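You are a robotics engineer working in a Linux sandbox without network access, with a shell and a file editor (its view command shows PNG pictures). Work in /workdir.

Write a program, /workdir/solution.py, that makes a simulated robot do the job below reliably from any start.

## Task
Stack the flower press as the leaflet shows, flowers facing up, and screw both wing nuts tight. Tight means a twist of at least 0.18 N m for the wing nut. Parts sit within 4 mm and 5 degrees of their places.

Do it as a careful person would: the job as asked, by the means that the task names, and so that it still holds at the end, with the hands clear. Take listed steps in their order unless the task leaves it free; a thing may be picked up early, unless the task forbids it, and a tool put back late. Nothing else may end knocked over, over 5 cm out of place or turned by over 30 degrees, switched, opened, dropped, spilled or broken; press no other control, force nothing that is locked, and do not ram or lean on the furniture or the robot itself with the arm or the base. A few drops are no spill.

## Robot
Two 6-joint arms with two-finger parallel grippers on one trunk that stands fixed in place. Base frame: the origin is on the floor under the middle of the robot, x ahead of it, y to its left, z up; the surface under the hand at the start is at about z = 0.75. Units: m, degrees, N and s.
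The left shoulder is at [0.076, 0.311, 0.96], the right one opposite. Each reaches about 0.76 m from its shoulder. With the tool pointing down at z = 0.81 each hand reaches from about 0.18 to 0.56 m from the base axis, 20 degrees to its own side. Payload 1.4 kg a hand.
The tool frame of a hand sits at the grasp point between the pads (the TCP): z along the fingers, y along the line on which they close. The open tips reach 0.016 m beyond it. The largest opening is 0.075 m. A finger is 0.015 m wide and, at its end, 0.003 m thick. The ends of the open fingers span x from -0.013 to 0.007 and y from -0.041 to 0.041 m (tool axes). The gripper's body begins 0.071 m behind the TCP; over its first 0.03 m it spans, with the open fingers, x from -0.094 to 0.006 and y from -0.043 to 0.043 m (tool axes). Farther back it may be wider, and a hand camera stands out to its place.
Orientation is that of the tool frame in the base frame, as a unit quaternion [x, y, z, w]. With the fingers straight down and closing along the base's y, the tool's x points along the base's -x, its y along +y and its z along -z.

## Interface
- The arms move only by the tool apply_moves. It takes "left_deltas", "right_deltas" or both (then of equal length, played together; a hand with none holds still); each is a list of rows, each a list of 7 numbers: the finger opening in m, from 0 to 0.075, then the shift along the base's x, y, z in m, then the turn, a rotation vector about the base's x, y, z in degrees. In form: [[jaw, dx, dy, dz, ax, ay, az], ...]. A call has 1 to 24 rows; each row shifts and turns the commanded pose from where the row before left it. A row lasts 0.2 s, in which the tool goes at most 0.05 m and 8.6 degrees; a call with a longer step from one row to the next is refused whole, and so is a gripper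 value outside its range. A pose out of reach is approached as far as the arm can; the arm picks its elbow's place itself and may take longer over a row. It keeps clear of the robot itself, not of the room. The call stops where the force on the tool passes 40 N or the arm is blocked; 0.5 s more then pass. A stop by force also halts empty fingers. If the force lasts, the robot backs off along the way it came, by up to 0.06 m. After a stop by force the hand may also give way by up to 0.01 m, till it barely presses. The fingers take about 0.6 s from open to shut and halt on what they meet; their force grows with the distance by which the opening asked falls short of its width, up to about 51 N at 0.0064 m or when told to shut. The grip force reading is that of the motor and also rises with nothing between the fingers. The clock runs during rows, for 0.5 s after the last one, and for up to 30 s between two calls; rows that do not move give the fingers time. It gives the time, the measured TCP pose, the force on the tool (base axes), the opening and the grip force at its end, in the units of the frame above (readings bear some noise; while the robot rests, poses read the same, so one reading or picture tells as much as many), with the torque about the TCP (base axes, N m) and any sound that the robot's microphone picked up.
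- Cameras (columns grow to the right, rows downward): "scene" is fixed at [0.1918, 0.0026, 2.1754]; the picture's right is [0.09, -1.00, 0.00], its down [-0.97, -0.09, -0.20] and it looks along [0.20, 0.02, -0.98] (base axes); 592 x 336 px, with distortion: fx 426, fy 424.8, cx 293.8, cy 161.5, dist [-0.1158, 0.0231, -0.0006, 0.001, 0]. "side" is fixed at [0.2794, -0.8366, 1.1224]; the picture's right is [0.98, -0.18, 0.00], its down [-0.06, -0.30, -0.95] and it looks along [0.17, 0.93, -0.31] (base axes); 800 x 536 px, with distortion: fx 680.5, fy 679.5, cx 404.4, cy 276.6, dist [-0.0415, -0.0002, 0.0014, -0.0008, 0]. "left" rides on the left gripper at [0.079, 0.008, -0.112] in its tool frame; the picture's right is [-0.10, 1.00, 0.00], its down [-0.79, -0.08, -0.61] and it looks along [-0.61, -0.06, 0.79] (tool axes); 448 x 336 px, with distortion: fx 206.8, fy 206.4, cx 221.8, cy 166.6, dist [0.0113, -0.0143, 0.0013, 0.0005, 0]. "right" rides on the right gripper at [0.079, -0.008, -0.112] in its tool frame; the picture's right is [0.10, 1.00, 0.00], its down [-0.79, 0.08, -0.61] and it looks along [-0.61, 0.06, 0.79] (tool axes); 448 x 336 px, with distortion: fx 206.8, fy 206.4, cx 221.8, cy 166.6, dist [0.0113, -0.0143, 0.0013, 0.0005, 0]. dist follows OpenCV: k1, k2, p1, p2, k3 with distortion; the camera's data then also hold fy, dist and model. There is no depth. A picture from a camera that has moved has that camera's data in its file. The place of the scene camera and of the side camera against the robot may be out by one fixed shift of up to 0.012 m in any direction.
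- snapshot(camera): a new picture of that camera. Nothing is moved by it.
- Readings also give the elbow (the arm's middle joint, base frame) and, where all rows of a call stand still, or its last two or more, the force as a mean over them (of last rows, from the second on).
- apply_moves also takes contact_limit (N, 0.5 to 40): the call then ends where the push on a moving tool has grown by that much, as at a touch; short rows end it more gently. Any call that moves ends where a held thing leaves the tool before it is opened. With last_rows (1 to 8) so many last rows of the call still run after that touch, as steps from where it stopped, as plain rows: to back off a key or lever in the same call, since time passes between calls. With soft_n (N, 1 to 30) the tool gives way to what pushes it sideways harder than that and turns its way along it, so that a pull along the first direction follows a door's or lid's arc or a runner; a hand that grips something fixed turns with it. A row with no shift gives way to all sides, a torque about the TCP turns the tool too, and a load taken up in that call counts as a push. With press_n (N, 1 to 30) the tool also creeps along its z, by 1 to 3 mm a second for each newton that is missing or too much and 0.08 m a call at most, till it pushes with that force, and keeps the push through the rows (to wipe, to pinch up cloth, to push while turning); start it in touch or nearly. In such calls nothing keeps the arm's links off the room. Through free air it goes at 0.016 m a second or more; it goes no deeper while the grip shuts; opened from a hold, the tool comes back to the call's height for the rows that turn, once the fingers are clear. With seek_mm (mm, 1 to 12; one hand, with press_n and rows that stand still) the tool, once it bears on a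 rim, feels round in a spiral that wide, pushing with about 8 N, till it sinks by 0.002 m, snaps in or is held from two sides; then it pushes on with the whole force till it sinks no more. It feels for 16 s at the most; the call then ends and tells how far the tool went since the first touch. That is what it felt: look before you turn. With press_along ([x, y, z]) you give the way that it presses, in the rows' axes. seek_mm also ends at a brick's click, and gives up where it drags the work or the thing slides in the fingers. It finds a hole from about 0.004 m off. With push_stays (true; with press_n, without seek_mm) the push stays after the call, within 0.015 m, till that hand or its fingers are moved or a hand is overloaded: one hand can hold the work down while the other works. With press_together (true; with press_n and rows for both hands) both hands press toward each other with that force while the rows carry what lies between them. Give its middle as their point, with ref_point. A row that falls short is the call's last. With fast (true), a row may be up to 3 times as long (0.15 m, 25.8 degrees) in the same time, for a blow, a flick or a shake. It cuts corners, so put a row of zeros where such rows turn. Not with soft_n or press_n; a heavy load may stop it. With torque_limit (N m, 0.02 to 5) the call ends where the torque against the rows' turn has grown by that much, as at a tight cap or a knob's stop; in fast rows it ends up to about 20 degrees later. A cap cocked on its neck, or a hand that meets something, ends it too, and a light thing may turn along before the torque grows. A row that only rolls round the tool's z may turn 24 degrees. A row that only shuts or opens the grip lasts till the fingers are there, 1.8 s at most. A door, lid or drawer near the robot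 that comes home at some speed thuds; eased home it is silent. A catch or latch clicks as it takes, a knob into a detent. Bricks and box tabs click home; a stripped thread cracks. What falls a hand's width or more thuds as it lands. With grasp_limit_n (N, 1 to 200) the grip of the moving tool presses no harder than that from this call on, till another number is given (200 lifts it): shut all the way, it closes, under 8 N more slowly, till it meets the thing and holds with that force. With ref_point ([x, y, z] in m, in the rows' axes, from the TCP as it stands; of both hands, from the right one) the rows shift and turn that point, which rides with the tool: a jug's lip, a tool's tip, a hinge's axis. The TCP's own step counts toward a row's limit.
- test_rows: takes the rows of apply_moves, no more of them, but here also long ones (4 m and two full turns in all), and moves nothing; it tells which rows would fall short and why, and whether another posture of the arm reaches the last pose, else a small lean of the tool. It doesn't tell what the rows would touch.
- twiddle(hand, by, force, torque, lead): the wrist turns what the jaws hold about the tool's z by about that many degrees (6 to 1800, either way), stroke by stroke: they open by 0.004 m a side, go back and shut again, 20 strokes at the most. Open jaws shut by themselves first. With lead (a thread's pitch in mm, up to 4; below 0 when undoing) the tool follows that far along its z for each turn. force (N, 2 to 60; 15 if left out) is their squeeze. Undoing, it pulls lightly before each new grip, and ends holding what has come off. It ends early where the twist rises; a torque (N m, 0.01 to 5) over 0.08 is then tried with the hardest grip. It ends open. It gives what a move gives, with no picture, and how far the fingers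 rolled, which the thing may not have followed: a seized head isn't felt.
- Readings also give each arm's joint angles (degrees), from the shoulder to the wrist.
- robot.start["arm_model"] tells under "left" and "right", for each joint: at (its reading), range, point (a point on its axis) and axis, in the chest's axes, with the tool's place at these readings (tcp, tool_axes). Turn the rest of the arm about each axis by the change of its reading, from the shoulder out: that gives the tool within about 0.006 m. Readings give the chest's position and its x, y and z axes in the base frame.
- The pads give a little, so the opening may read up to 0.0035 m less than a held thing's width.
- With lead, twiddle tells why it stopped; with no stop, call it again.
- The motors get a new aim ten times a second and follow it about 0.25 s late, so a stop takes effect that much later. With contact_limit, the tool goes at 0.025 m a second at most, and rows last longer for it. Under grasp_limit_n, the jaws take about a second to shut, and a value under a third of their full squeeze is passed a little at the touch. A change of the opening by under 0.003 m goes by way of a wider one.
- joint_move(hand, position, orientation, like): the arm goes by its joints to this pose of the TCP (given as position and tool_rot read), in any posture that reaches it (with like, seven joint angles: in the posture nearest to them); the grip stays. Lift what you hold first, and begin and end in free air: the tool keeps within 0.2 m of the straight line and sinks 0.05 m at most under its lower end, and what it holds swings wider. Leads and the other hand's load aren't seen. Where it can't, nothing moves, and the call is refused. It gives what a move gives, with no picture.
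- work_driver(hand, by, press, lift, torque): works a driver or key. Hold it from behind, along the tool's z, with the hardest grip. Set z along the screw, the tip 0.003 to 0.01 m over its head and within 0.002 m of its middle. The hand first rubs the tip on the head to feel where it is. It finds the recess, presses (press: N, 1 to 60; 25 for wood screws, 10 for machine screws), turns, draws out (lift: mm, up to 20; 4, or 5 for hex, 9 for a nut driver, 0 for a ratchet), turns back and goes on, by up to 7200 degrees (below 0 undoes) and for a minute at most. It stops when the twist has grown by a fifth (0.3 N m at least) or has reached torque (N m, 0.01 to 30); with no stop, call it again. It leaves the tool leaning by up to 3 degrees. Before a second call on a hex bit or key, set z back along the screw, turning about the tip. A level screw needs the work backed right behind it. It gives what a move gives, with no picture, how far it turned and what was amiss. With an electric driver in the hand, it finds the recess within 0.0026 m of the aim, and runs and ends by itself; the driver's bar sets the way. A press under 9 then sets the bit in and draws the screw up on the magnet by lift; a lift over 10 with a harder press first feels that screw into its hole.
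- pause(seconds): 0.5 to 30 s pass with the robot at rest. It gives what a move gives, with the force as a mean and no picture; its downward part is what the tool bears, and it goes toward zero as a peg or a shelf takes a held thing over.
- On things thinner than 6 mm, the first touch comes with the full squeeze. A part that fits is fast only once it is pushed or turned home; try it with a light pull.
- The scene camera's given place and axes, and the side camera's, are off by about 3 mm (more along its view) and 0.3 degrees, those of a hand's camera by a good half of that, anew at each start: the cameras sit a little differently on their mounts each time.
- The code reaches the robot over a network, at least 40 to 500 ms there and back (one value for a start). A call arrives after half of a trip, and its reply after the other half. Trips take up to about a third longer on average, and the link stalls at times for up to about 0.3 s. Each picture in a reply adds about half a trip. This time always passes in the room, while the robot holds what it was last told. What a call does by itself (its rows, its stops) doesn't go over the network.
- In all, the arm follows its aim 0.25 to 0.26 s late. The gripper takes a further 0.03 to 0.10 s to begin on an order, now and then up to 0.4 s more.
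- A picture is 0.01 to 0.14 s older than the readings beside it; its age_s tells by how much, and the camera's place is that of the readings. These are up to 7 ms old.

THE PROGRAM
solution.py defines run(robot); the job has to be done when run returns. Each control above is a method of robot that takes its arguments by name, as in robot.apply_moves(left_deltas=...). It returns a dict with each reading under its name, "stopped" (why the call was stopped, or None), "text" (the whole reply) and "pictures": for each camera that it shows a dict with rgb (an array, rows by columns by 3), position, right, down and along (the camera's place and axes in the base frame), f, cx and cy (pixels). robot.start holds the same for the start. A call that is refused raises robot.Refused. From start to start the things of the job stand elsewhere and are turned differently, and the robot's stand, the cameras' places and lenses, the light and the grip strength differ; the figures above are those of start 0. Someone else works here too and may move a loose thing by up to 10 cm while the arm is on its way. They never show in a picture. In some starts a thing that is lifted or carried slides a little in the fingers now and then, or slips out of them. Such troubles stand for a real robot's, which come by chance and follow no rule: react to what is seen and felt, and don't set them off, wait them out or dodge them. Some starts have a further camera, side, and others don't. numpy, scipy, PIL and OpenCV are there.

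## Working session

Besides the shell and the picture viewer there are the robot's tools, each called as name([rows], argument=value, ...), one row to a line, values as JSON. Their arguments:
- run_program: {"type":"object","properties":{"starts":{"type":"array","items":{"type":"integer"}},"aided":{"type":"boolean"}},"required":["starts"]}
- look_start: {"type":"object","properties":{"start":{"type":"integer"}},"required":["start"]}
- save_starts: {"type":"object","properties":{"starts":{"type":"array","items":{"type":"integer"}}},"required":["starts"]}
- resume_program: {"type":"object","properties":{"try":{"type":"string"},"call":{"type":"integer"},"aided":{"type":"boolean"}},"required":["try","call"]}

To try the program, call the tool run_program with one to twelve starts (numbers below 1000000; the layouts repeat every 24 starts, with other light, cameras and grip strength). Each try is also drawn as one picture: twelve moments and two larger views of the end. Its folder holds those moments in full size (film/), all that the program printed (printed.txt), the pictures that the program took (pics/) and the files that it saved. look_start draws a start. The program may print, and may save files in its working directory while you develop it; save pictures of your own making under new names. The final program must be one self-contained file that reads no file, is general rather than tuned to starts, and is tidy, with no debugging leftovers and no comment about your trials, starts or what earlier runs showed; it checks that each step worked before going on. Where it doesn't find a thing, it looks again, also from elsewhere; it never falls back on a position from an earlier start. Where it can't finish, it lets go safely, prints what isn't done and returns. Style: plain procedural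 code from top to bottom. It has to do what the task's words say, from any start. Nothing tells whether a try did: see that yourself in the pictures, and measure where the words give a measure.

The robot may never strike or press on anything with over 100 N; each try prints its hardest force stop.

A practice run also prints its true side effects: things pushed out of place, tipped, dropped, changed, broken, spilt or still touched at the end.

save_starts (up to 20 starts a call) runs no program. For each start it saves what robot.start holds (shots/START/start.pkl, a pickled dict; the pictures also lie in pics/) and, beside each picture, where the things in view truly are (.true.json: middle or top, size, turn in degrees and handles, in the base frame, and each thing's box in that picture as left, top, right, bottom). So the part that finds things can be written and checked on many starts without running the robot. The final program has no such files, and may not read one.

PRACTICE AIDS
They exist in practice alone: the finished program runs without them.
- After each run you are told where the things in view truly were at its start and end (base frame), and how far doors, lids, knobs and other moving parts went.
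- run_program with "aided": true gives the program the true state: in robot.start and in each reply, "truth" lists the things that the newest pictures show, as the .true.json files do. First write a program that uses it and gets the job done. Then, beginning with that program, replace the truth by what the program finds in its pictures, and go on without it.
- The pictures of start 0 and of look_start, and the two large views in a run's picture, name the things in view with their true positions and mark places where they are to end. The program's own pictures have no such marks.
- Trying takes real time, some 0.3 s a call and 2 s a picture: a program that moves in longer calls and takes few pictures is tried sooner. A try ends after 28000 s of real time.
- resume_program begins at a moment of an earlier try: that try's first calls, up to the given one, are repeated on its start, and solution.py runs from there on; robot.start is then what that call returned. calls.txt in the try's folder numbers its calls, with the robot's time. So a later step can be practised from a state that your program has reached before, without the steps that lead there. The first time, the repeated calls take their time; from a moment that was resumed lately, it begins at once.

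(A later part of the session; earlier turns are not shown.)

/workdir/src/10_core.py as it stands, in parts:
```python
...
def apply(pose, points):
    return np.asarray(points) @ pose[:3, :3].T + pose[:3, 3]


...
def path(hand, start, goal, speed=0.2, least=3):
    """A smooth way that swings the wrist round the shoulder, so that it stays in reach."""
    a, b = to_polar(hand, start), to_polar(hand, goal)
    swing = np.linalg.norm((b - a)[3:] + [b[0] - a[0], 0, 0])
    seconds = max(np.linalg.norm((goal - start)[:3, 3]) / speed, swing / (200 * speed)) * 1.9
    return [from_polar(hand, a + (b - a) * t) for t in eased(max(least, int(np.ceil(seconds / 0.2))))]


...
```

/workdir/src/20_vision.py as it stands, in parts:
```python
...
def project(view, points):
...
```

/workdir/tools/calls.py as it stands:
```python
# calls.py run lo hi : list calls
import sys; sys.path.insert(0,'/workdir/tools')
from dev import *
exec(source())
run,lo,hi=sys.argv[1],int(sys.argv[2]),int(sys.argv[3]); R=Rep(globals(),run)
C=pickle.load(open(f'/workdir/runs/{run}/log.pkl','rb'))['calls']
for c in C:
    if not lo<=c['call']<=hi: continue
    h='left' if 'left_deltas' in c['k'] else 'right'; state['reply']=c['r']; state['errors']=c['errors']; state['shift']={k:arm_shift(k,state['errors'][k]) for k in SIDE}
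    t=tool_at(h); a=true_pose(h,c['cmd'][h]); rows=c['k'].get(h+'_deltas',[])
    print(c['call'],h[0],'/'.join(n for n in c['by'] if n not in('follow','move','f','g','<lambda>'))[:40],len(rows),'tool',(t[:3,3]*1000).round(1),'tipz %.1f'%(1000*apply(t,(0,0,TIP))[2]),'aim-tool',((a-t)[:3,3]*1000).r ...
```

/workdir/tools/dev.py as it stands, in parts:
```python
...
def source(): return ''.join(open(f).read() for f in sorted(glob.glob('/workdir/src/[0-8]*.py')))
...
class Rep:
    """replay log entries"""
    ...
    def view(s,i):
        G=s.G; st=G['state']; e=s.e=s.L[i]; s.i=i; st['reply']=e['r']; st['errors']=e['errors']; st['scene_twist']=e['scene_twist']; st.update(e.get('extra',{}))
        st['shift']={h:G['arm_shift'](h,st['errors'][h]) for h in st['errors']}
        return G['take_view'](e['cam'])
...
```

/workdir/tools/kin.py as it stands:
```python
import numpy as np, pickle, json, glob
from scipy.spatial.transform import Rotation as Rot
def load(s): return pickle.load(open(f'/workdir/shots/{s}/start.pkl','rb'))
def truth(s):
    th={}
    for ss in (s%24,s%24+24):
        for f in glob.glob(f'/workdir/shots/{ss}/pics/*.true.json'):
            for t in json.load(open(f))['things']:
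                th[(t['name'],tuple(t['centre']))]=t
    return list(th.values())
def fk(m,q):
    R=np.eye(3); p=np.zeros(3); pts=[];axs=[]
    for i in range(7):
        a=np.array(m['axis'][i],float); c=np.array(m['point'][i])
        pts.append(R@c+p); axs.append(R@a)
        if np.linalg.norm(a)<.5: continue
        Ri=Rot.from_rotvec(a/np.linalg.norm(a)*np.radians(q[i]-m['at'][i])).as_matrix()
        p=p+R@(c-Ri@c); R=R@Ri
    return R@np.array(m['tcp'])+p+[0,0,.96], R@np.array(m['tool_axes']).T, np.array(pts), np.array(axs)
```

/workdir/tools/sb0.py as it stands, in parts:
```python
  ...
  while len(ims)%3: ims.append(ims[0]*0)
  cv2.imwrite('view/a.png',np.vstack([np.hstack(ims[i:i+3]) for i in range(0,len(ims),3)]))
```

run_program(starts=[0,1,2,3,4,5], aided=true)

```text
start 0: the program ran to its end; ended at 3670 s after 1885 calls; force stops 0; side effects: none; picture: runs/030_start0/film.png
truly, at the start (base frame, m): press base middle [0.591, -0.039, 0.778], turned -177.0 degrees; corrugated spacer middle [0.397, 0.338, 0.763], turned -104.0 degrees; pink flower blotter middle [0.49, -0.226, 0.778], turned -106.0 degrees; corrugated spacer middle [0.481, 0.317, 0.763], turned -104.0 degrees; yellow flower blotter middle [0.657, -0.275, 0.763], turned -105.0 degrees; corrugated spacer middle [0.566, 0.296, 0.763], turned -104.0 degrees; blue flower blotter middle [0.406, -0.203, 0.778], turned -105.0 degrees; corrugated spacer middle [0.65, 0.274, 0.763], turned -104.0 degrees; press board middle [0.508, -0.157, 0.766], turned -10.0 degrees; washer middle [0.384, 0.085, 0.764], turned -101.0 degrees; washer middle [0.374, 0.034, 0.764], turned -101.0 degrees; wing nut middle [0.46, 0.082, 0.758], turned 106.0 degrees; wing nut middle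 [0.392, -0.039, 0.758], turned -59.0 degrees; washer rest middle [0.379, 0.06, 0.756], turned -101.0 degrees; drying rest middle [0.531, -0.24, 0.756], turned -105.0 degrees; drying rest middle [0.524, 0.306, 0.756], turned -104.0 degrees
truly, at the end (base frame, m): press base middle [0.528, 0.012, 0.778], turned -96.0 degrees; corrugated spacer middle [0.529, 0.011, 0.766], turned 84.0 degrees; pink flower blotter middle [0.53, 0.013, 0.769], turned -96.0 degrees; corrugated spacer middle [0.528, 0.013, 0.771], turned 84.0 degrees; yellow flower blotter middle [0.529, 0.013, 0.774], turned -96.0 degrees; corrugated spacer middle [0.529, 0.011, 0.776], turned 84.0 degrees; blue flower blotter middle [0.53, 0.013, 0.778], turned -96.0 degrees; corrugated spacer middle [0.528, 0.012, 0.781], turned 85.0 degrees; press board middle [0.528, 0.011, 0.788], turned 85.0 degrees; washer middle [0.536, 0.096, 0.795], turned -137.0 degrees; washer middle [0.521, -0.073, 0.795], turned -29.0 degrees; wing nut middle [0.431, 0.018, 0.758], turned 151.0 degrees; wing nut middle [0.388, -0.033, 0.758], turned -58.0 degrees; washer rest middle [0.38, 0.063, 0.756], turned -101.0 degrees; drying rest middle [0.531, -0.241, 0.756], turned -105.0 degrees; drying rest middle [0.523, 0.306, 0.756], turned -104.0 degrees
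While stacking the spacer: the base is not where it was seen
While stacking the spacer: the far end of the spacer is not seen
While stacking the spacer: the spacer does not go on the bolt
While stacking the spacer: the far end of the spacer is not seen
While putting on a washer: the washer does not go on the bolt
While putting on a washer: the washer does not go on the bolt
While putting on a washer: the washer is not seen in the fingers
While putting on a washer: the washer is not seen in the fingers
While screwing on a wing nut: the nut does not go on the bolt
While screwing on a wing nut: the nut does not go on the bolt
While screwing on a wing nut: the nut does not go on the bolt
While screwing on a wing nut: the nut does not go on the bolt
While screwing on a wing nut: the nut does not go on the bolt
While screwing on a wing nut: the nut does not go on the bolt
While screwing on a wing nut: the nut does not go on the bolt
Not done: screwing on a wing nut, screwing on a wing nut, tightening the first wing nut again

start 1: the program ran to its end; ended at 1754 s after 837 calls; force stops 0; side effects: none; picture: runs/030_start1/film.png
truly, at the start (base frame, m): press base middle [0.554, 0.125, 0.778], turned -83.0 degrees; corrugated spacer middle [0.424, 0.374, 0.763], turned -79.0 degrees; pink flower blotter middle [0.447, -0.159, 0.763], turned -80.0 degrees; corrugated spacer middle [0.509, 0.39, 0.763], turned -79.0 degrees; yellow flower blotter middle [0.618, -0.127, 0.763], turned -80.0 degrees; corrugated spacer middle [0.595, 0.407, 0.763], turned -79.0 degrees; blue flower blotter middle [0.361, -0.175, 0.763], turned -80.0 degrees; corrugated spacer middle [0.68, 0.423, 0.763], turned -79.0 degrees; press board middle [0.351,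 -0.128, 0.77], turned 94.0 degrees; washer middle [0.456, 0.124, 0.764], turned -89.0 degrees; washer middle [0.456, 0.072, 0.764], turned -89.0 degrees; wing nut middle [0.336, 0.244, 0.758], turned -109.0 degrees; wing nut middle [0.641, 0.119, 0.758], turned 41.0 degrees; washer rest middle [0.456, 0.098, 0.756], turned -89.0 degrees; drying rest middle [0.49, -0.151, 0.756], turned -80.0 degrees; drying rest middle [0.552, 0.399, 0.756], turned -79.0 degrees
truly, at the end (base frame, m): press base middle [0.369, 0.088, 0.778], turned -91.0 degrees; corrugated spacer middle [0.369, 0.087, 0.766], turned 89.0 degrees; pink flower blotter middle [0.37, 0.088, 0.769], turned -91.0 degrees; corrugated spacer middle [0.368, 0.087, 0.771], turned 89.0 degrees; yellow flower blotter middle [0.37, 0.088, 0.774], turned -91.0 degrees; corrugated spacer middle [0.368, 0.087, 0.776], turned 89.0 degrees; blue flower blotter middle [0.369, 0.089, 0.778], turned -91.0 degrees; corrugated spacer middle [0.368, 0.088, 0.781], turned 89.0 degrees; press board middle [0.368, 0.089, 0.788], turned 89.0 degrees; washer middle [0.468, 0.109, 0.756], turned -70.0 degrees; washer middle [0.368, 0.003, 0.795], turned -41.0 degrees; wing nut middle [0.336, 0.244, 0.758], turned -109.0 degrees; wing nut middle [0.641, 0.119, 0.758], turned 41.0 degrees; washer rest middle [0.456, 0.098, 0.756], turned -89.0 degrees; drying rest middle [0.489, -0.151, 0.756], turned -80.0 degrees; drying rest middle [0.552, 0.398, 0.756], turned -79.0 degrees
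While checking the spacer: the spacer does not lie flat on the stack
While putting on a washer: the washer does not go on the bolt
While putting on a washer: the washer does not go on the bolt
While laying down the washer: the fingers do not touch at the height they should
While putting on a washer: the fingers do not touch at the height they should
While putting on a washer: the fingers do not touch at the height they should
While putting on a washer: the fingers do not touch at the height they should
While putting on a washer: the fingers do not touch at the height they should
While putting on a washer: the fingers do not touch at the height they should
Not done: putting on a washer, screwing on a wing nut, screwing on a wing nut, tightening the first wing nut again

start 2: the program ran to its end; ended at 3206 s after 1286 calls; force stops 0; side effects: pr rack b tipped; pr rack b on the floor; picture: runs/030_start2/film.png
truly, at the start (base frame, m): press base middle [0.54, 0.025, 0.778], turned -106.0 degrees; corrugated spacer middle [0.404, 0.355, 0.763], turned -110.0 degrees; pink flower blotter middle [0.504, -0.271, 0.763], turned -87.0 degrees; corrugated spacer middle [0.486, 0.325, 0.763], turned -110.0 degrees; yellow flower blotter middle [0.678, -0.263, 0.763], turned -87.0 degrees; corrugated spacer middle [0.567, 0.295, 0.763], turned -110.0 degrees; blue flower blotter middle [0.417, -0.275, 0.763], turned -87.0 degrees; corrugated spacer middle [0.649, 0.265, 0.763], turned -110.0 degrees; press board middle [0.541, -0.233, 0.77], turned -133.0 degrees; washer middle [0.399, 0.064, 0.764], turned -104.0 degrees; washer middle [0.386, 0.014, 0.764], turned -104.0 degrees; wing nut middle [0.361, -0.105, 0.758], turned -82.0 degrees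; wing nut middle [0.647, 0.122, 0.758], turned -128.0 degrees; washer rest middle [0.393, 0.039, 0.756], turned -104.0 degrees; drying rest middle [0.526, 0.31, 0.756], turned -110.0 degrees; drying rest middle [0.548, -0.269, 0.756], turned -87.0 degrees
truly, at the end (base frame, m): press base middle [0.455, 0.052, 0.778], turned -93.0 degrees; corrugated spacer middle [0.455, 0.051, 0.766], turned 87.0 degrees; pink flower blotter middle [0.457, 0.052, 0.769], turned -93.0 degrees; corrugated spacer middle [0.455, 0.051, 0.771], turned 87.0 degrees; yellow flower blotter middle [0.456, 0.052, 0.774], turned -93.0 degrees; corrugated spacer middle [0.455, 0.051, 0.776], turned 87.0 degrees; blue flower blotter middle [0.455, 0.051, 0.779], turned -93.0 degrees; corrugated spacer middle [0.456, 0.051, 0.781], turned 87.0 degrees; press board middle [0.456, 0.052, 0.789], turned -92.0 degrees; washer middle [0.46, 0.137, 0.796], turned 178.0 degrees; washer middle [0.451, -0.033, 0.795], turned 46.0 degrees; wing nut middle [0.431, -0.073, 0.758], turned -44.0 degrees; wing nut middle [0.451, -0.033, 0.805], turned 152.0 degrees; drying rest middle [0.526, 0.31, 0.756], turned -110.0 degrees
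A wing nut is tight: the wrist reads 0.75 N m
While screwing on a wing nut: no loose nut is to be seen
While screwing on a wing nut: no loose nut is to be seen
While screwing on a wing nut: no loose nut is to be seen
While screwing on a wing nut: no loose nut is to be seen
While screwing on a wing nut: no loose nut is to be seen
While screwing on a wing nut: no loose nut is to be seen
While screwing on a wing nut: no loose nut is to be seen
Not done: screwing on a wing nut, tightening the first wing nut again

start 3: the program crashed; ended at 1411 s after 636 calls; force stops 0; side effects: none; picture: runs/030_start3/film.png
truly, at the start (base frame, m): press base middle [0.547, 0.184, 0.778], turned 18.0 degrees; corrugated spacer middle [0.336, 0.436, 0.763], turned -86.0 degrees; pink flower blotter middle [0.413, -0.04, 0.763], turned -90.0 degrees; corrugated spacer middle [0.423, 0.442, 0.763], turned -86.0 degrees; yellow flower blotter middle [0.587, -0.04, 0.763], turned -90.0 degrees; corrugated spacer middle [0.51, 0.447, 0.763], turned -86.0 degrees; blue flower blotter middle [0.326, -0.041, 0.763], turned -90.0 degrees; corrugated spacer middle [0.596, 0.453, 0.763], turned -86.0 degrees; press board middle [0.503, -0.191, 0.763], turned 83.0 degrees; washer middle [0.31, 0.179, 0.764], turned -64.0 degrees; washer middle [0.333, 0.132, 0.764], turned -64.0 degrees; wing nut middle [0.318, 0.244, 0.758], turned -156.0 degrees; wing nut middle [0.396, 0.23, 0.758], turned 72.0 degrees; washer rest middle [0.321, 0.156, 0.756], turned -64.0 degrees; drying rest middle [0.457, -0.04, 0.756], turned -90.0 degrees; drying rest middle [0.466, 0.445, 0.756], turned -86.0 degrees
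truly, at the end (base frame, m): press base middle [0.475, 0.198, 0.778], turned 84.0 degrees; corrugated spacer middle [0.475, 0.198, 0.766], turned 83.0 degrees; pink flower blotter middle [0.475, 0.2, 0.769], turned -97.0 degrees; corrugated spacer middle [0.474, 0.198, 0.771], turned 84.0 degrees; yellow flower blotter middle [0.475, 0.199, 0.774], turned -96.0 degrees; corrugated spacer middle [0.474, 0.199, 0.776], turned 84.0 degrees; blue flower blotter middle [0.475, 0.2, 0.778], turned -96.0 degrees; corrugated spacer middle [0.475, 0.197, 0.781], turned 83.0 degrees; press board middle [0.475, 0.197, 0.788], turned 84.0 degrees; washer middle [0.301, 0.196, 0.764], turned -49.0 degrees; washer middle [0.332, 0.16, 0.764], turned -48.0 degrees; wing nut middle [0.376, 0.322, 0.758], turned -159.0 degrees; wing nut middle [0.396, 0.23, 0.758], turned 72.0 degrees; drying rest middle [0.466, 0.445, 0.756], turned -86.0 degrees; washer rest middle [0.318, 0.177, 0.756], turned -51.0 degrees
utting on a washer: the washer is not where it was seen
While putting on a washer: the washer is not where it was seen
While putting on a washer: no loose washer is to be seen
While putting on a washer: no loose washer is to be seen
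Traceback (most recent call last):
  File "solution.py", line 2096, in run
    try: _run(Tap(robot))
         ~~~~^^^^^^^^^^^^
  File "solution.py", line 1990, in run
    step(*arguments)
    ~~~~^^^^^^^^^^^^
  File "solution.py", line 2085, in g
    f(*a)
    ~^^^^
  File "solution.py", line 1722, in put_on_washer
    if state['retry'] and washer_is_on(view_of(bolt_tip(state['base'], side), 0.16), side):
                          ~~~~~~~~~~~~^^^^^^^^^^^^^^^^^^^^^^^^^^^^^^^^^^^^^^^^^^^^^^^^^^^^
  File "solution.py", line 1717, in washer_is_on
    seat = shift(*see_tip(view, side)[:2], BASE_TOP + stack_height() + RINGS['washer'][2])
                  ~~~~~~~^^^^^^^^^^^^
  File "solution.py", line 2065, in see_tip
    t=_st(view,side); h=state['held']
  File "solution.py", line 1689, in see_tip
    tip = bolt_tip(see_base(view, level(state['base'], BASE_TOP)), side)
                   ~~~~~~~~^^^^^^^^^^^^^^^^^^^^^^^^^^^^^^^^^^^^^^
  File "solution.py", line 1105, in see_base
    fits = [refine(view, press_at(view, guess @ shift(x)), spread([4, 4, 2.5], [0.5, 0.5, 1.5]))
            ~~~~~~^^^^^^^^^^^^^^^^^^^^^^^^^^^^^^^^^^^^^^^^^^^^^^^^^^^^^^^^^^^^^^^^^^^^^^^^^^^^^^
  File "solution.py", line 537, in refine
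    misses, slopes, visible = measure_edges(view, pose, model, SIZE[part['kind']][2], reach)
                              ~~~~~~~~~~~~~^^^^^^^^^^^^^^^^^^^^^^^^^^^^^^^^^^^^^^^^^^^^^^^^^
  File "solution.py", line 507, in measure_edges
    side_wide = (((feet - pixels) * across).sum(1) > 3.5) & (sides < 4) & (local[:, 2] == 0) & seen(view, feet)
                                                                                               ~~~~^^^^^^^^^^^^
  File "solution.py", line 402, in seen
    return sample(view['clear'], pixels, cv2.BORDER_CONSTANT) > 0.99
           ~~~~~~^^^^^^^^^^^^^^^^^^^^^^^^^^^^^^^^^^^^^^^^^^^^
  File "solution.py", line 397, in sample
    grid = np.clip(pixels, -999, 9999).astype(np.float32).reshape(len(pixels), -1, 2)
ValueError: cannot reshape array of size 0 into shape (0,newaxis,2)

start 4: the program ran to its end; ended at 2231 s after 1082 calls; force stops 0; side effects: none; picture: runs/030_start4/film.png
truly, at the start (base frame, m): press base middle [0.57, 0.068, 0.778], turned 3.0 degrees; corrugated spacer middle [0.357, 0.232, 0.763], turned -87.0 degrees; pink flower blotter middle [0.532, -0.252, 0.763], turned -92.0 degrees; corrugated spacer middle [0.443, 0.237, 0.763], turned -87.0 degrees; yellow flower blotter middle [0.706, -0.259, 0.763], turned -92.0 degrees; corrugated spacer middle [0.53, 0.242, 0.763], turned -87.0 degrees; blue flower blotter middle [0.445, -0.248, 0.763], turned -93.0 degrees; corrugated spacer middle [0.617, 0.247, 0.763], turned -87.0 degrees; press board middle [0.512, -0.25, 0.77], turned -119.0 degrees; washer middle [0.423, 0.014, 0.764], turned -92.0 degrees; washer middle [0.42, -0.038, 0.764], turned -92.0 degrees; wing nut middle [0.597, -0.048, 0.758], turned 134.0 degrees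; wing nut middle [0.348, 0.024, 0.758], turned 117.0 degrees; washer rest middle [0.422, -0.012, 0.756], turned -92.0 degrees; drying rest middle [0.487, 0.24, 0.756], turned -87.0 degrees; drying rest middle [0.576, -0.253, 0.756], turned -92.0 degrees
truly, at the end (base frame, m): press base middle [0.341, -0.206, 0.778], turned -79.0 degrees; corrugated spacer middle [0.342, -0.206, 0.766], turned -79.0 degrees; pink flower blotter middle [0.341, -0.207, 0.769], turned -79.0 degrees; corrugated spacer middle [0.341, -0.207, 0.771], turned -79.0 degrees; yellow flower blotter middle [0.341, -0.205, 0.774], turned -79.0 degrees; corrugated spacer middle [0.342, -0.207, 0.776], turned -79.0 degrees; blue flower blotter middle [0.341, -0.205, 0.779], turned -79.0 degrees; corrugated spacer middle [0.341, -0.207, 0.781], turned -79.0 degrees; press board middle [0.34, -0.207, 0.789], turned -79.0 degrees; washer middle [0.357, -0.29, 0.795], turned 7.0 degrees; washer middle [0.324, -0.123, 0.795], turned -132.0 degrees; wing nut middle [0.325, -0.123, 0.805], turned -95.0 degrees; wing nut middle [0.357, -0.29, 0.805], turned 39.0 degrees; drying rest middle [0.576, -0.253, 0.756], turned -92.0 degrees; washer rest middle [0.422, -0.012, 0.756], turned -92.0 degrees; drying rest middle [0.487, 0.24, 0.756], turned -87.0 degrees
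While putting on a washer: the left arm was stopped: stopped in row 23 (left hand): the arm was blocked; the commanded pose is now the measured one
A wing nut is tight: the wrist reads 0.44 N m
A wing nut is tight: the wrist reads 0.42 N m
A wing nut is tight: the wrist reads 0.52 N m

start 5: the program ran to its end; ended at 1855 s after 912 calls; force stops 0; side effects: none; picture: runs/030_start5/film.png
truly, at the start (base frame, m): press base middle [0.541, 0.031, 0.778], turned 137.0 degrees; corrugated spacer middle [0.372, 0.266, 0.763], turned -77.0 degrees; pink flower blotter middle [0.459, -0.263, 0.763], turned -90.0 degrees; corrugated spacer middle [0.457, 0.286, 0.763], turned -77.0 degrees; yellow flower blotter middle [0.633, -0.263, 0.763], turned -90.0 degrees; corrugated spacer middle [0.542, 0.305, 0.763], turned -77.0 degrees; blue flower blotter middle [0.372, -0.263, 0.763], turned -90.0 degrees; corrugated spacer middle [0.626, 0.325, 0.763], turned -77.0 degrees; press board middle [0.557, -0.197, 0.77], turned 12.0 degrees; washer middle [0.353, -0.002, 0.764], turned -78.0 degrees; washer middle [0.364, -0.053, 0.764], turned -78.0 degrees; wing nut middle [0.5, -0.113, 0.758], turned -109.0 degrees; wing nut middle [0.526, -0.389, 0.758], turned -132.0 degrees; drying rest middle [0.503, -0.263, 0.756], turned -90.0 degrees; washer rest middle [0.358, -0.027, 0.756], turned -78.0 degrees; drying rest middle [0.499, 0.296, 0.756], turned -77.0 degrees
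truly, at the end (base frame, m): press base middle [0.43, 0.024, 0.778], turned 102.0 degrees; corrugated spacer middle [0.429, 0.023, 0.766], turned -78.0 degrees; pink flower blotter middle [0.431, 0.024, 0.769], turned -78.0 degrees; corrugated spacer middle [0.43, 0.024, 0.771], turned -78.0 degrees; yellow flower blotter middle [0.43, 0.025, 0.774], turned -78.0 degrees; corrugated spacer middle [0.43, 0.024, 0.776], turned -78.0 degrees; blue flower blotter middle [0.43, 0.024, 0.779], turned -78.0 degrees; corrugated spacer middle [0.43, 0.023, 0.781], turned -78.0 degrees; press board middle [0.43, 0.024, 0.789], turned 102.0 degrees; washer middle [0.413, 0.107, 0.796], turned -169.0 degrees; washer middle [0.448, -0.059, 0.795], turned 26.0 degrees; wing nut middle [0.5, -0.113, 0.758], turned -109.0 degrees; wing nut middle [0.448, -0.059, 0.805], turned -106.0 degrees; drying rest middle [0.499, 0.296, 0.756], turned -77.0 degrees; drying rest middle [0.502, -0.263, 0.756], turned -90.0 degrees
While putting on a washer: the washer is not where it was seen
While putting on a washer: the washer is not where it was seen
While putting on a washer: the washer is not where it was seen
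A wing nut is tight: the wrist reads 0.44 N m
While screwing on a wing nut: there is no free place for the wing nut
While screwing on a wing nut: there is no free place for the wing nut
While screwing on a wing nut: there is no free place for the wing nut
While screwing on a wing nut: there is no free place for the wing nut
While screwing on a wing nut: there is no free place for the wing nut
While screwing on a wing nut: there is no free place for the wing nut
While screwing on a wing nut: there is no free place for the wing nut
Not done: screwing on a wing nut, tightening the first wing nut again
```

```bash
cd /workdir; cp -r src /tmp/src_030; for s in 0 1 2 3 4 5; do echo == $s; grep -E "TROUBLE|STOP|SOUND|tight |checkpoint (1[1-9])" runs/030_start$s/say.txt | cut -c1-210 | awk '!/STOP.*torque|STOP.*twist/' | head -24; done
```

```text
== 0
[241 513s] TROUBLE the base is not where it was seen
[402 830s] TROUBLE the far end of the spacer is not seen
[484 999s] TROUBLE the spacer does not go on the bolt
[535 1096s] TROUBLE the far end of the spacer is not seen
[730 1453s] checkpoint 11
[813 1614s] TROUBLE the washer does not go on the bolt
[914 1813s] TROUBLE the washer does not go on the bolt
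[981 1940s] TROUBLE the washer is not seen in the fingers
[1042 2055s] TROUBLE the washer is not seen in the fingers
[1112 2186s] checkpoint 12
[1150 2248s] checkpoint 13
[1223 2386s] TROUBLE the nut does not go on the bolt
[1350 2629s] TROUBLE the nut does not go on the bolt
[1459 2849s] TROUBLE the nut does not go on the bolt
[1554 3035s] TROUBLE the nut does not go on the bolt
[1661 3250s] TROUBLE the nut does not go on the bolt
[1760 3440s] TROUBLE the nut does not go on the bolt
[1868 3643s] TROUBLE the nut does not go on the bolt
== 1
[233 532s] TROUBLE the spacer does not lie flat on the stack
[504 1106s] checkpoint 11
[550 1194s] checkpoint 12
[622 1336s] TROUBLE the washer does not go on the bolt
[719 1530s] TROUBLE the washer does not go on the bolt
[751 1594s] TROUBLE the fingers do not touch at the height they should
[770 1630s] TROUBLE the fingers do not touch at the height they should
[790 1668s] TROUBLE the fingers do not touch at the height they should
[812 1710s] TROUBLE the fingers do not touch at the height they should
[831 1746s] TROUBLE the fingers do not touch at the height they should
== 2
[496 1183s] checkpoint 11
[545 1297s] checkpoint 12
[585 1383s] checkpoint 13
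[800 1951s] tight False [0.04, 0.25, 0.18] F [2.1, 1.2, 25.0] [([0.473, 0.054, 0.778], -102.0), ([0.456, -0.029, 0.805], -63.0)]
[861 2056s] tight False [0.01, 0.17, 0.19, 0.19, 0.23, 0.28, 0.29, 0.27, 0.35, 0.31, 0.29, 0.24, 0.22, 0.15, 0.08, 0.01, 0.03, 0.05, 0.12, 0.07, 0.09, 0.1, 0.07, 0.07, 0.09, 0.07, 0.13, 0.09, 0.11, 0.15, 0.11, 
[888 2115s] tight False [0.04, 0.2, 0.19, 0.12, 0.09, 0.28] F [2.3, 1.1, 24.9] [([0.461, 0.052, 0.778], -97.0), ([0.451, -0.032, 0.805], 148.0)]
[910 2169s] tight True [0.02, 0.0, -0.12, -0.05, 0.04, 0.24, 0.54, 0.75] F [1.8, -0.2, 24.3] [([0.455, 0.052, 0.778], -93.0), ([0.452, -0.033, 0.805], 152.0)]
[914 2178s] checkpoint 14
[949 2281s] TROUBLE no loose nut is to be seen
[996 2413s] TROUBLE no loose nut is to be seen
[1040 2537s] TROUBLE no loose nut is to be seen
[1086 2665s] TROUBLE no loose nut is to be seen
[1130 2788s] TROUBLE no loose nut is to be seen
[1177 2922s] TROUBLE no loose nut is to be seen
[1244 3084s] SOUND heard: thud, thud
[1280 3196s] TROUBLE no loose nut is to be seen
== 3
[469 1023s] checkpoint 11
[489 1072s] TROUBLE the washer is not where it was seen
[520 1141s] TROUBLE the washer is not where it was seen
[575 1264s] TROUBLE no loose washer is to be seen
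[624 1388s] TROUBLE no loose washer is to be seen
[625 1388s] STOP stopped in row 24 (left hand): the arm was blocked; the commanded pose is now the measured one
== 4
[479 952s] checkpoint 11
[487 967s] STOP stopped in row 23 (left hand): the arm was blocked; the commanded pose is now the measured one
[487 973s] TROUBLE the left arm was stopped: stopped in row 23 (left hand): the arm was blocked; the commanded pose is now the measured one
[543 1078s] checkpoint 12
[596 1175s] checkpoint 13
[811 1648s] tight True [-0.05, 0.08, 0.0, 0.03, 0.07, 0.14, 0.17, 0.17, 0.2, 0.2, 0.23, 0.22, 0.29, 0.27, 0.35, 0.36, 0.37, 0.38, 0.44] F [-1.1, 1.7, 24.7] [([0.358, -0.192, 0.778], -95.0), ([0.351, -0.276, 0.8
[815 1655s] checkpoint 14
[1045 2168s] tight True [-0.05, 0.06, 0.12, 0.12, 0.1, 0.09, 0.05, 0.06, 0.16, 0.19, 0.21, 0.25, 0.25, 0.32, 0.35, 0.4, 0.42] F [-0.6, 1.4, 23.8] [([0.347, -0.204, 0.778], -84.0), ([0.338, -0.119, 0.805], -100.
[1049 2176s] checkpoint 15
[1078 2224s] tight True [0.0, 0.17, 0.17, 0.11, 0.05, 0.08, 0.27, 0.47, 0.52] F [0.2, 0.3, 24.7] [([0.341, -0.206, 0.778], -79.0), ([0.324, -0.123, 0.805], -95.0), ([0.357, -0.29, 0.805], 40.0)]
[1082 2231s] checkpoint 16
== 5
[468 932s] checkpoint 11
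[513 1024s] checkpoint 12
[520 1045s] TROUBLE the washer is not where it was seen
[536 1077s] TROUBLE the washer is not where it was seen
[560 1121s] TROUBLE the washer is not where it was seen
[607 1204s] checkpoint 13
[819 1678s] tight True [0.04, 0.13, 0.23, 0.14, 0.23, 0.16, 0.19, 0.24, 0.11, 0.02, 0.04, 0.19, 0.25, 0.25, 0.3, 0.35, 0.39, 0.44] F [-2.3, -1.8, 24.7] [([0.43, 0.024, 0.778], 102.0), ([0.448, -0.059, 0.805], -
[823 1686s] checkpoint 14
[828 1697s] TROUBLE there is no free place for the wing nut
[841 1722s] TROUBLE there is no free place for the wing nut
[854 1746s] TROUBLE there is no free place for the wing nut
[867 1771s] TROUBLE there is no free place for the wing nut
[880 1797s] TROUBLE there is no free place for the wing nut
[893 1821s] TROUBLE there is no free place for the wing nut
[906 1846s] TROUBLE there is no free place for the wing nut
```

```bash
cd /workdir; for s in 0 1 2 3 4 5; do echo $s $(ls runs/030_start$s/pics | wc -l) $(stat -c %y runs/030_start$s/say.txt runs/030_start$s/ck_01.pkl runs/030_start$s/film.png| cut -c12-19); done; sed -n '/^\[730 /,/^\[813 /p' runs/030_start0/say.txt | cut -c1-170
```

```text
0 1114 04:05:10 03:11:21 00:00:00
1 550 03:35:54 03:11:21 00:00:00
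2 702 03:56:25 03:11:23 00:00:00
3 474 03:28:41 03:11:54 00:00:00
4 506 03:52:59 03:11:16 00:00:00
5 510 03:40:27 03:11:44 00:00:00
[730 1453s] checkpoint 11
[737 1472s] small left washer ('1.20', [377.0, 35.0, 764.0], 166, [3.0, 1.0, -1.0, 87.0])
[739 1475s] small left washer ('1.29', [386.0, 86.5, 764.0], -10, [2.0, 1.5, -1.0, -89.0])
[741 1478s] small left washer ('1.09', [375.5, 34.3, 764.0], 166, [1.5, 0.3, -1.0, 87.0])
[743 1485s] pick right [-62.  16.   0.]
[746 1493s] small right washer ('1.29', [375.2, 35.5, 764.0], 170, [1.2, 1.5, -1.0, -89.0])
[750 1499s] touch right excess 5.4 lag [3.8, 1.8, 6.5]
[752 1501s] small right washer ('1.25', [377.2, 34.8, 764.0], 170, [3.2, 0.8, -1.0, -89.0])
[758 1510s] width 0.0187
[761 1519s]  ring-tip [1.0, 4.3, 33.3] fit 1.09 held [0.6, 1.2, 8.9] lag [2.8, 1.4, 0.9]
[769 1531s] touch right excess -5.3 lag [3.9, 1.4, 6.6]
[771 1532s]  ring-tip [4.6, -0.9, 21.1] fit 0.69 held [5.4, 0.7, 7.5] lag [3.2, 2.5, -1.3]
[773 1536s]  ring-tip [-0.3, -2.8, 10.8] fit 1.04 held [6.6, 0.7, 7.2] lag [3.3, 2.1, 1.4]
[775 1539s]  ring-tip [0.2, 1.0, 5.5] fit 1.13 held [6.6, 1.0, 7.2] lag [3.7, 1.8, 18.4]
[777 1543s]  ring-tip [-0.6, 0.9, 5.4] fit 1.13 held [6.6, 0.7, 7.2] lag [2.9, 2.0, 18.0]
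[779 1547s]  ring-tip [-0.3, 1.0, 5.3] fit 1.13 held [6.6, 0.7, 7.2] lag [3.2, 2.4, 18.1]
[781 1551s]  ring-tip [-0.1, 1.1, 5.3] fit 1.14 held [6.6, 1.0, 7.2] lag [3.5, 3.0, 18.1]
[783 1555s]  ring-tip [-1.3, 0.1, 5.3] fit 1.13 held [6.6, 1.0, 7.2] lag [2.7, 2.2, 18.2]
[785 1559s]  ring-tip [0.0, 0.3, 5.4] fit 1.13 held [6.6, 1.0, 7.2] lag [3.3, 2.9, 18.1]
[787 1563s]  ring-tip [0.4, 0.0, 5.4] fit 1.11 held [6.6, 1.0, 7.2] lag [3.8, 2.9, 18.0]
[789 1567s]  ring-tip [-1.6, -1.3, 5.6] fit 1.09 held [6.6, 1.0, 7.2] lag [2.0, 2.3, 18.1]
[791 1571s]  ring-tip [-0.0, -0.8, 5.2] fit 1.05 held [6.6, 0.7, 7.2] lag [3.0, 2.5, 17.8]
[793 1575s]  ring-tip [0.7, -1.0, 5.4] fit 1.03 held [6.6, 0.7, 7.2] lag [2.9, 2.4, 18.1]
[795 1579s]  ring-tip [-0.5, -1.0, 5.3] fit 1.03 held [6.6, 1.0, 7.2] lag [2.9, 2.2, 17.9]
[797 1583s]  ring-tip [0.9, -0.4, 5.4] fit 1.05 held [6.6, 0.7, 7.2] lag [2.8, 1.5, 18.1]
[799 1587s]  ring-tip [1.1, -0.3, 5.5] fit 1.11 held [6.6, 0.7, 7.2] lag [2.7, 1.8, 18.1]
[801 1591s]  ring-tip [-1.1, -0.1, 5.4] fit 1.11 held [6.6, 1.0, 7.2] lag [2.7, 2.1, 18.1]
[803 1594s]  ring-tip [0.4, 0.7, 5.4] fit 1.13 held [6.6, 1.0, 7.2] lag [2.6, 2.0, 18.0]
[805 1598s]  ring-tip [1.3, 1.5, 5.1] fit 1.11 held [6.6, 1.0, 7.2] lag [3.2, 2.5, 18.0]
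[807 1602s]  ring-tip [-0.3, -1.4, 5.3] fit 0.98 held [6.6, 1.0, 7.2] lag [2.7, 2.4, 17.7]
[809 1606s]  ring-tip [1.8, 0.3, 5.2] fit 1.10 held [6.6, 1.0, 7.2] lag [3.2, 2.0, 17.8]
[811 1610s]  ring-tip [-1.1, 0.1, 5.2] fit 1.10 held [6.6, 1.0, 7.2] lag [2.7, 1.6, 18.1]
[813 1614s]  ring-tip [-0.5, 0.7, 5.7] fit 1.11 held [6.6, 1.0, 7.2] lag [3.4, 3.1, 18.4]
```

```bash
cd /workdir; python3 tools/calls.py 030_start0 753 776 | cut -c1-200; cat > tools/cropt.py <<'E'
# cropt.py scale cols run:callA-B ... : crops round the TCP
import sys; sys.path.insert(0,'/workdir/tools')
from dev import *
exec(source())
ims=[]; SC=float(sys.argv[1]); cols=int(sys.argv[2])
for a in sys.argv[3:]:
    run,cs=a.split(':'); R=Rep(globals(),run)
    for part in cs.split(','):
      lo,hi=(part.split('-')*2)[:2]
      for i,e in enumerate(R.L):
        if not int(lo)<=e['call']<=int(hi) or e['cam']=='scene': continue
        v=R.view(i); im=cv2.resize(v['image'][...,::-1].astype(np.uint8),None,fx=SC,fy=SC,interpolation=cv2.INTER_CUBIC)
        c=project(v,apply(v['tool'],(0,0,.02)))
        im=cv2.getRectSubPix(im,(360,300),(float(c[0]*SC),float(c[1]*SC))); cv2.putText(im,'c%d %s'%(e['call'],e['tag']),(3,294),0,.45,(0,255,255),1); ims.append(im)
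while len(ims)%cols: ims.append(ims[0]*0)
cv2.imwrite('view/a.png',np.vstack([np.hstack(ims[i:i+cols]) for i in range(0,len(ims),cols)]))
E
python3 tools/cropt.py 3.5 4 030_start0:752-777,797
```

```text
753 r close_on/grasp/pick_small/pick_small/put 4 tool [375.8  38.1 801.9] tipz 786.5 aim-tool [-2.7 -2.3 -2.7] yaw -14.0 [15.9  0.3] w 0.0302 F [0.2, -0.1, 1.2] 
754 r steer/trim/close_on/grasp/pick_small 4 tool [373.5  35.9 794.5] tipz 779.1 aim-tool [-2.5 -2.  -1.4] yaw -13.9 [15.9 -0. ] w 0.0302 F [-0.5, -0.3, 0.0] 
755 r steer/close_on/grasp/pick_small/pick_sma 4 tool [373.6  36.1 777.5] tipz 762.1 aim-tool [-3.1 -2.3 -2.6] yaw -13.9 [15.9  0.1] w 0.0302 F [-1.3, -0.3, 0.9] 
756 r steer/trim/close_on/grasp/pick_small 4 tool [373.6  35.  773.5] tipz 758.2 aim-tool [-3.5 -1.4 -0.4] yaw -14.0 [16.3  0. ] w 0.0302 F [-1.7, -1.7, 0.0] 
757 r set_jaw/close_on/grasp/pick_small/pick_s 1 tool [373.9  34.8 773.7] tipz 758.4 aim-tool [-3.8 -1.2 -0.7] yaw -14.0 [16.4 -0.1] w 0.0187 F [-0.3, -0.9, 0.8] 
758 r rise/pick_small/pick_small/put_on_washer 6 tool [372.1  33.1 817.5] tipz 802.2 aim-tool [-2.   0.5  5.5] yaw -14.0 [16.1 -0.8] w 0.0187 F [0.0, -0.4, -0.8] 
759 r travel/onto_bolt/put_on_washer/run 24 tool [490.  -41.2 861.1] tipz 845.8 aim-tool [ 23.9 -32.7 -15.4] yaw 63.8 [17.1 -0.5] w 0.0187 F [-5.9, -3.5, -0.8] 
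760 r travel/onto_bolt/put_on_washer/run 16 tool [516.6 -72.5 846.6] tipz 831.2 aim-tool [-2.8 -1.4 -0.9] yaw 86.7 [16.4 -0.3] w 0.0187 F [0.2, -0.9, 0.5] 
762 r touch_down/touch_down/onto_bolt/put_on_w 4 tool [514.7 -74.  837.2] tipz 821.9 aim-tool [-2.4 -1.   2.5] yaw 86.7 [16.   0.2] w 0.0187 F [0.6, -0.3, -0.6] 
763 r steer/trim/touch_down/touch_down/onto_bo 4 tool [511.  -75.7 831.5] tipz 816.1 aim-tool [-0.6 -0.1  7. ] yaw 87.1 [15.9  0.5] w 0.0187 F [1.7, 0.7, -0.1] 
764 r steer/trim/touch_down/touch_down/onto_bo 4 tool [513.  -74.4 835.3] tipz 820.0 aim-tool [-1.5 -0.8  6.5] yaw 87.0 [16.7 -0.1] w 0.0187 F [0.6, 1.1, -1.0] 
765 r touch_down/touch_down/onto_bolt/put_on_w 4 tool [513.4 -74.3 825.5] tipz 810.2 aim-tool [-1.9 -0.9  2.4] yaw 87.1 [16.9 -0.5] w 0.0187 F [1.8, 0.8, 0.6] 
766 r touch_down/touch_down/onto_bolt/put_on_w 4 tool [514.4 -73.8 822.1] tipz 806.8 aim-tool [-2.9 -1.4 -0.2] yaw 86.9 [17.1 -0.8] w 0.0187 F [1.3, 1.1, -0.2] 
767 r touch_down/touch_down/onto_bolt/put_on_w 4 tool [514.2 -74.1 817. ] tipz 801.7 aim-tool [-2.7 -1.1 -1.1] yaw 87.0 [17.1 -0.9] w 0.0187 F [0.9, -0.1, 0.6] 
768 r touch_down/touch_down/onto_bolt/put_on_w 4 tool [514.8 -74.2 810.8] tipz 795.5 aim-tool [-3.3 -1.  -1. ] yaw 86.8 [17.1 -0.9] w 0.0187 F [-3.5, -1.6, 0.1] 
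769 r touch_down/touch_down/onto_bolt/put_on_w 4 tool [515.4 -73.7 810.4] tipz 795.1 aim-tool [-3.9 -1.4 -6.6] yaw 86.9 [17.2 -1.1] w 0.0187 F [1.2, 1.4, 1.7] 
770 r onto_bolt/put_on_washer/run/run 4 tool [519.5 -72.7 834.4] tipz 819.1 aim-tool [-3.2 -2.5  1.3] yaw 86.9 [16.7 -0.3] w 0.0187 F [-5.9, -1.9, -0.6] 
772 r peck/find_bolt/onto_bolt/put_on_washer 13 tool [515.  -72.2 824.1] tipz 808.7 aim-tool [-3.3 -2.1 -1.4] yaw 86.8 [16.8 -0.2] w 0.0187 F [-0.9, -0.1, -0.6] 
774 r peck/find_bolt/onto_bolt/put_on_washer 14 tool [515.7 -69.7 819.3] tipz 804.0 aim-tool [ -3.7  -1.8 -18.4] yaw 86.6 [17.  -0.6] w 0.0187 F [3.4, 1.7, 8.4] 
776 r peck/find_bolt/onto_bolt/put_on_washer 15 tool [514.7 -70.5 819. ] tipz 803.6 aim-tool [ -2.9  -2.  -18. ] yaw 86.8 [16.8 -0.3] w 0.0187 F [1.7, 0.8, 8.9] 
```

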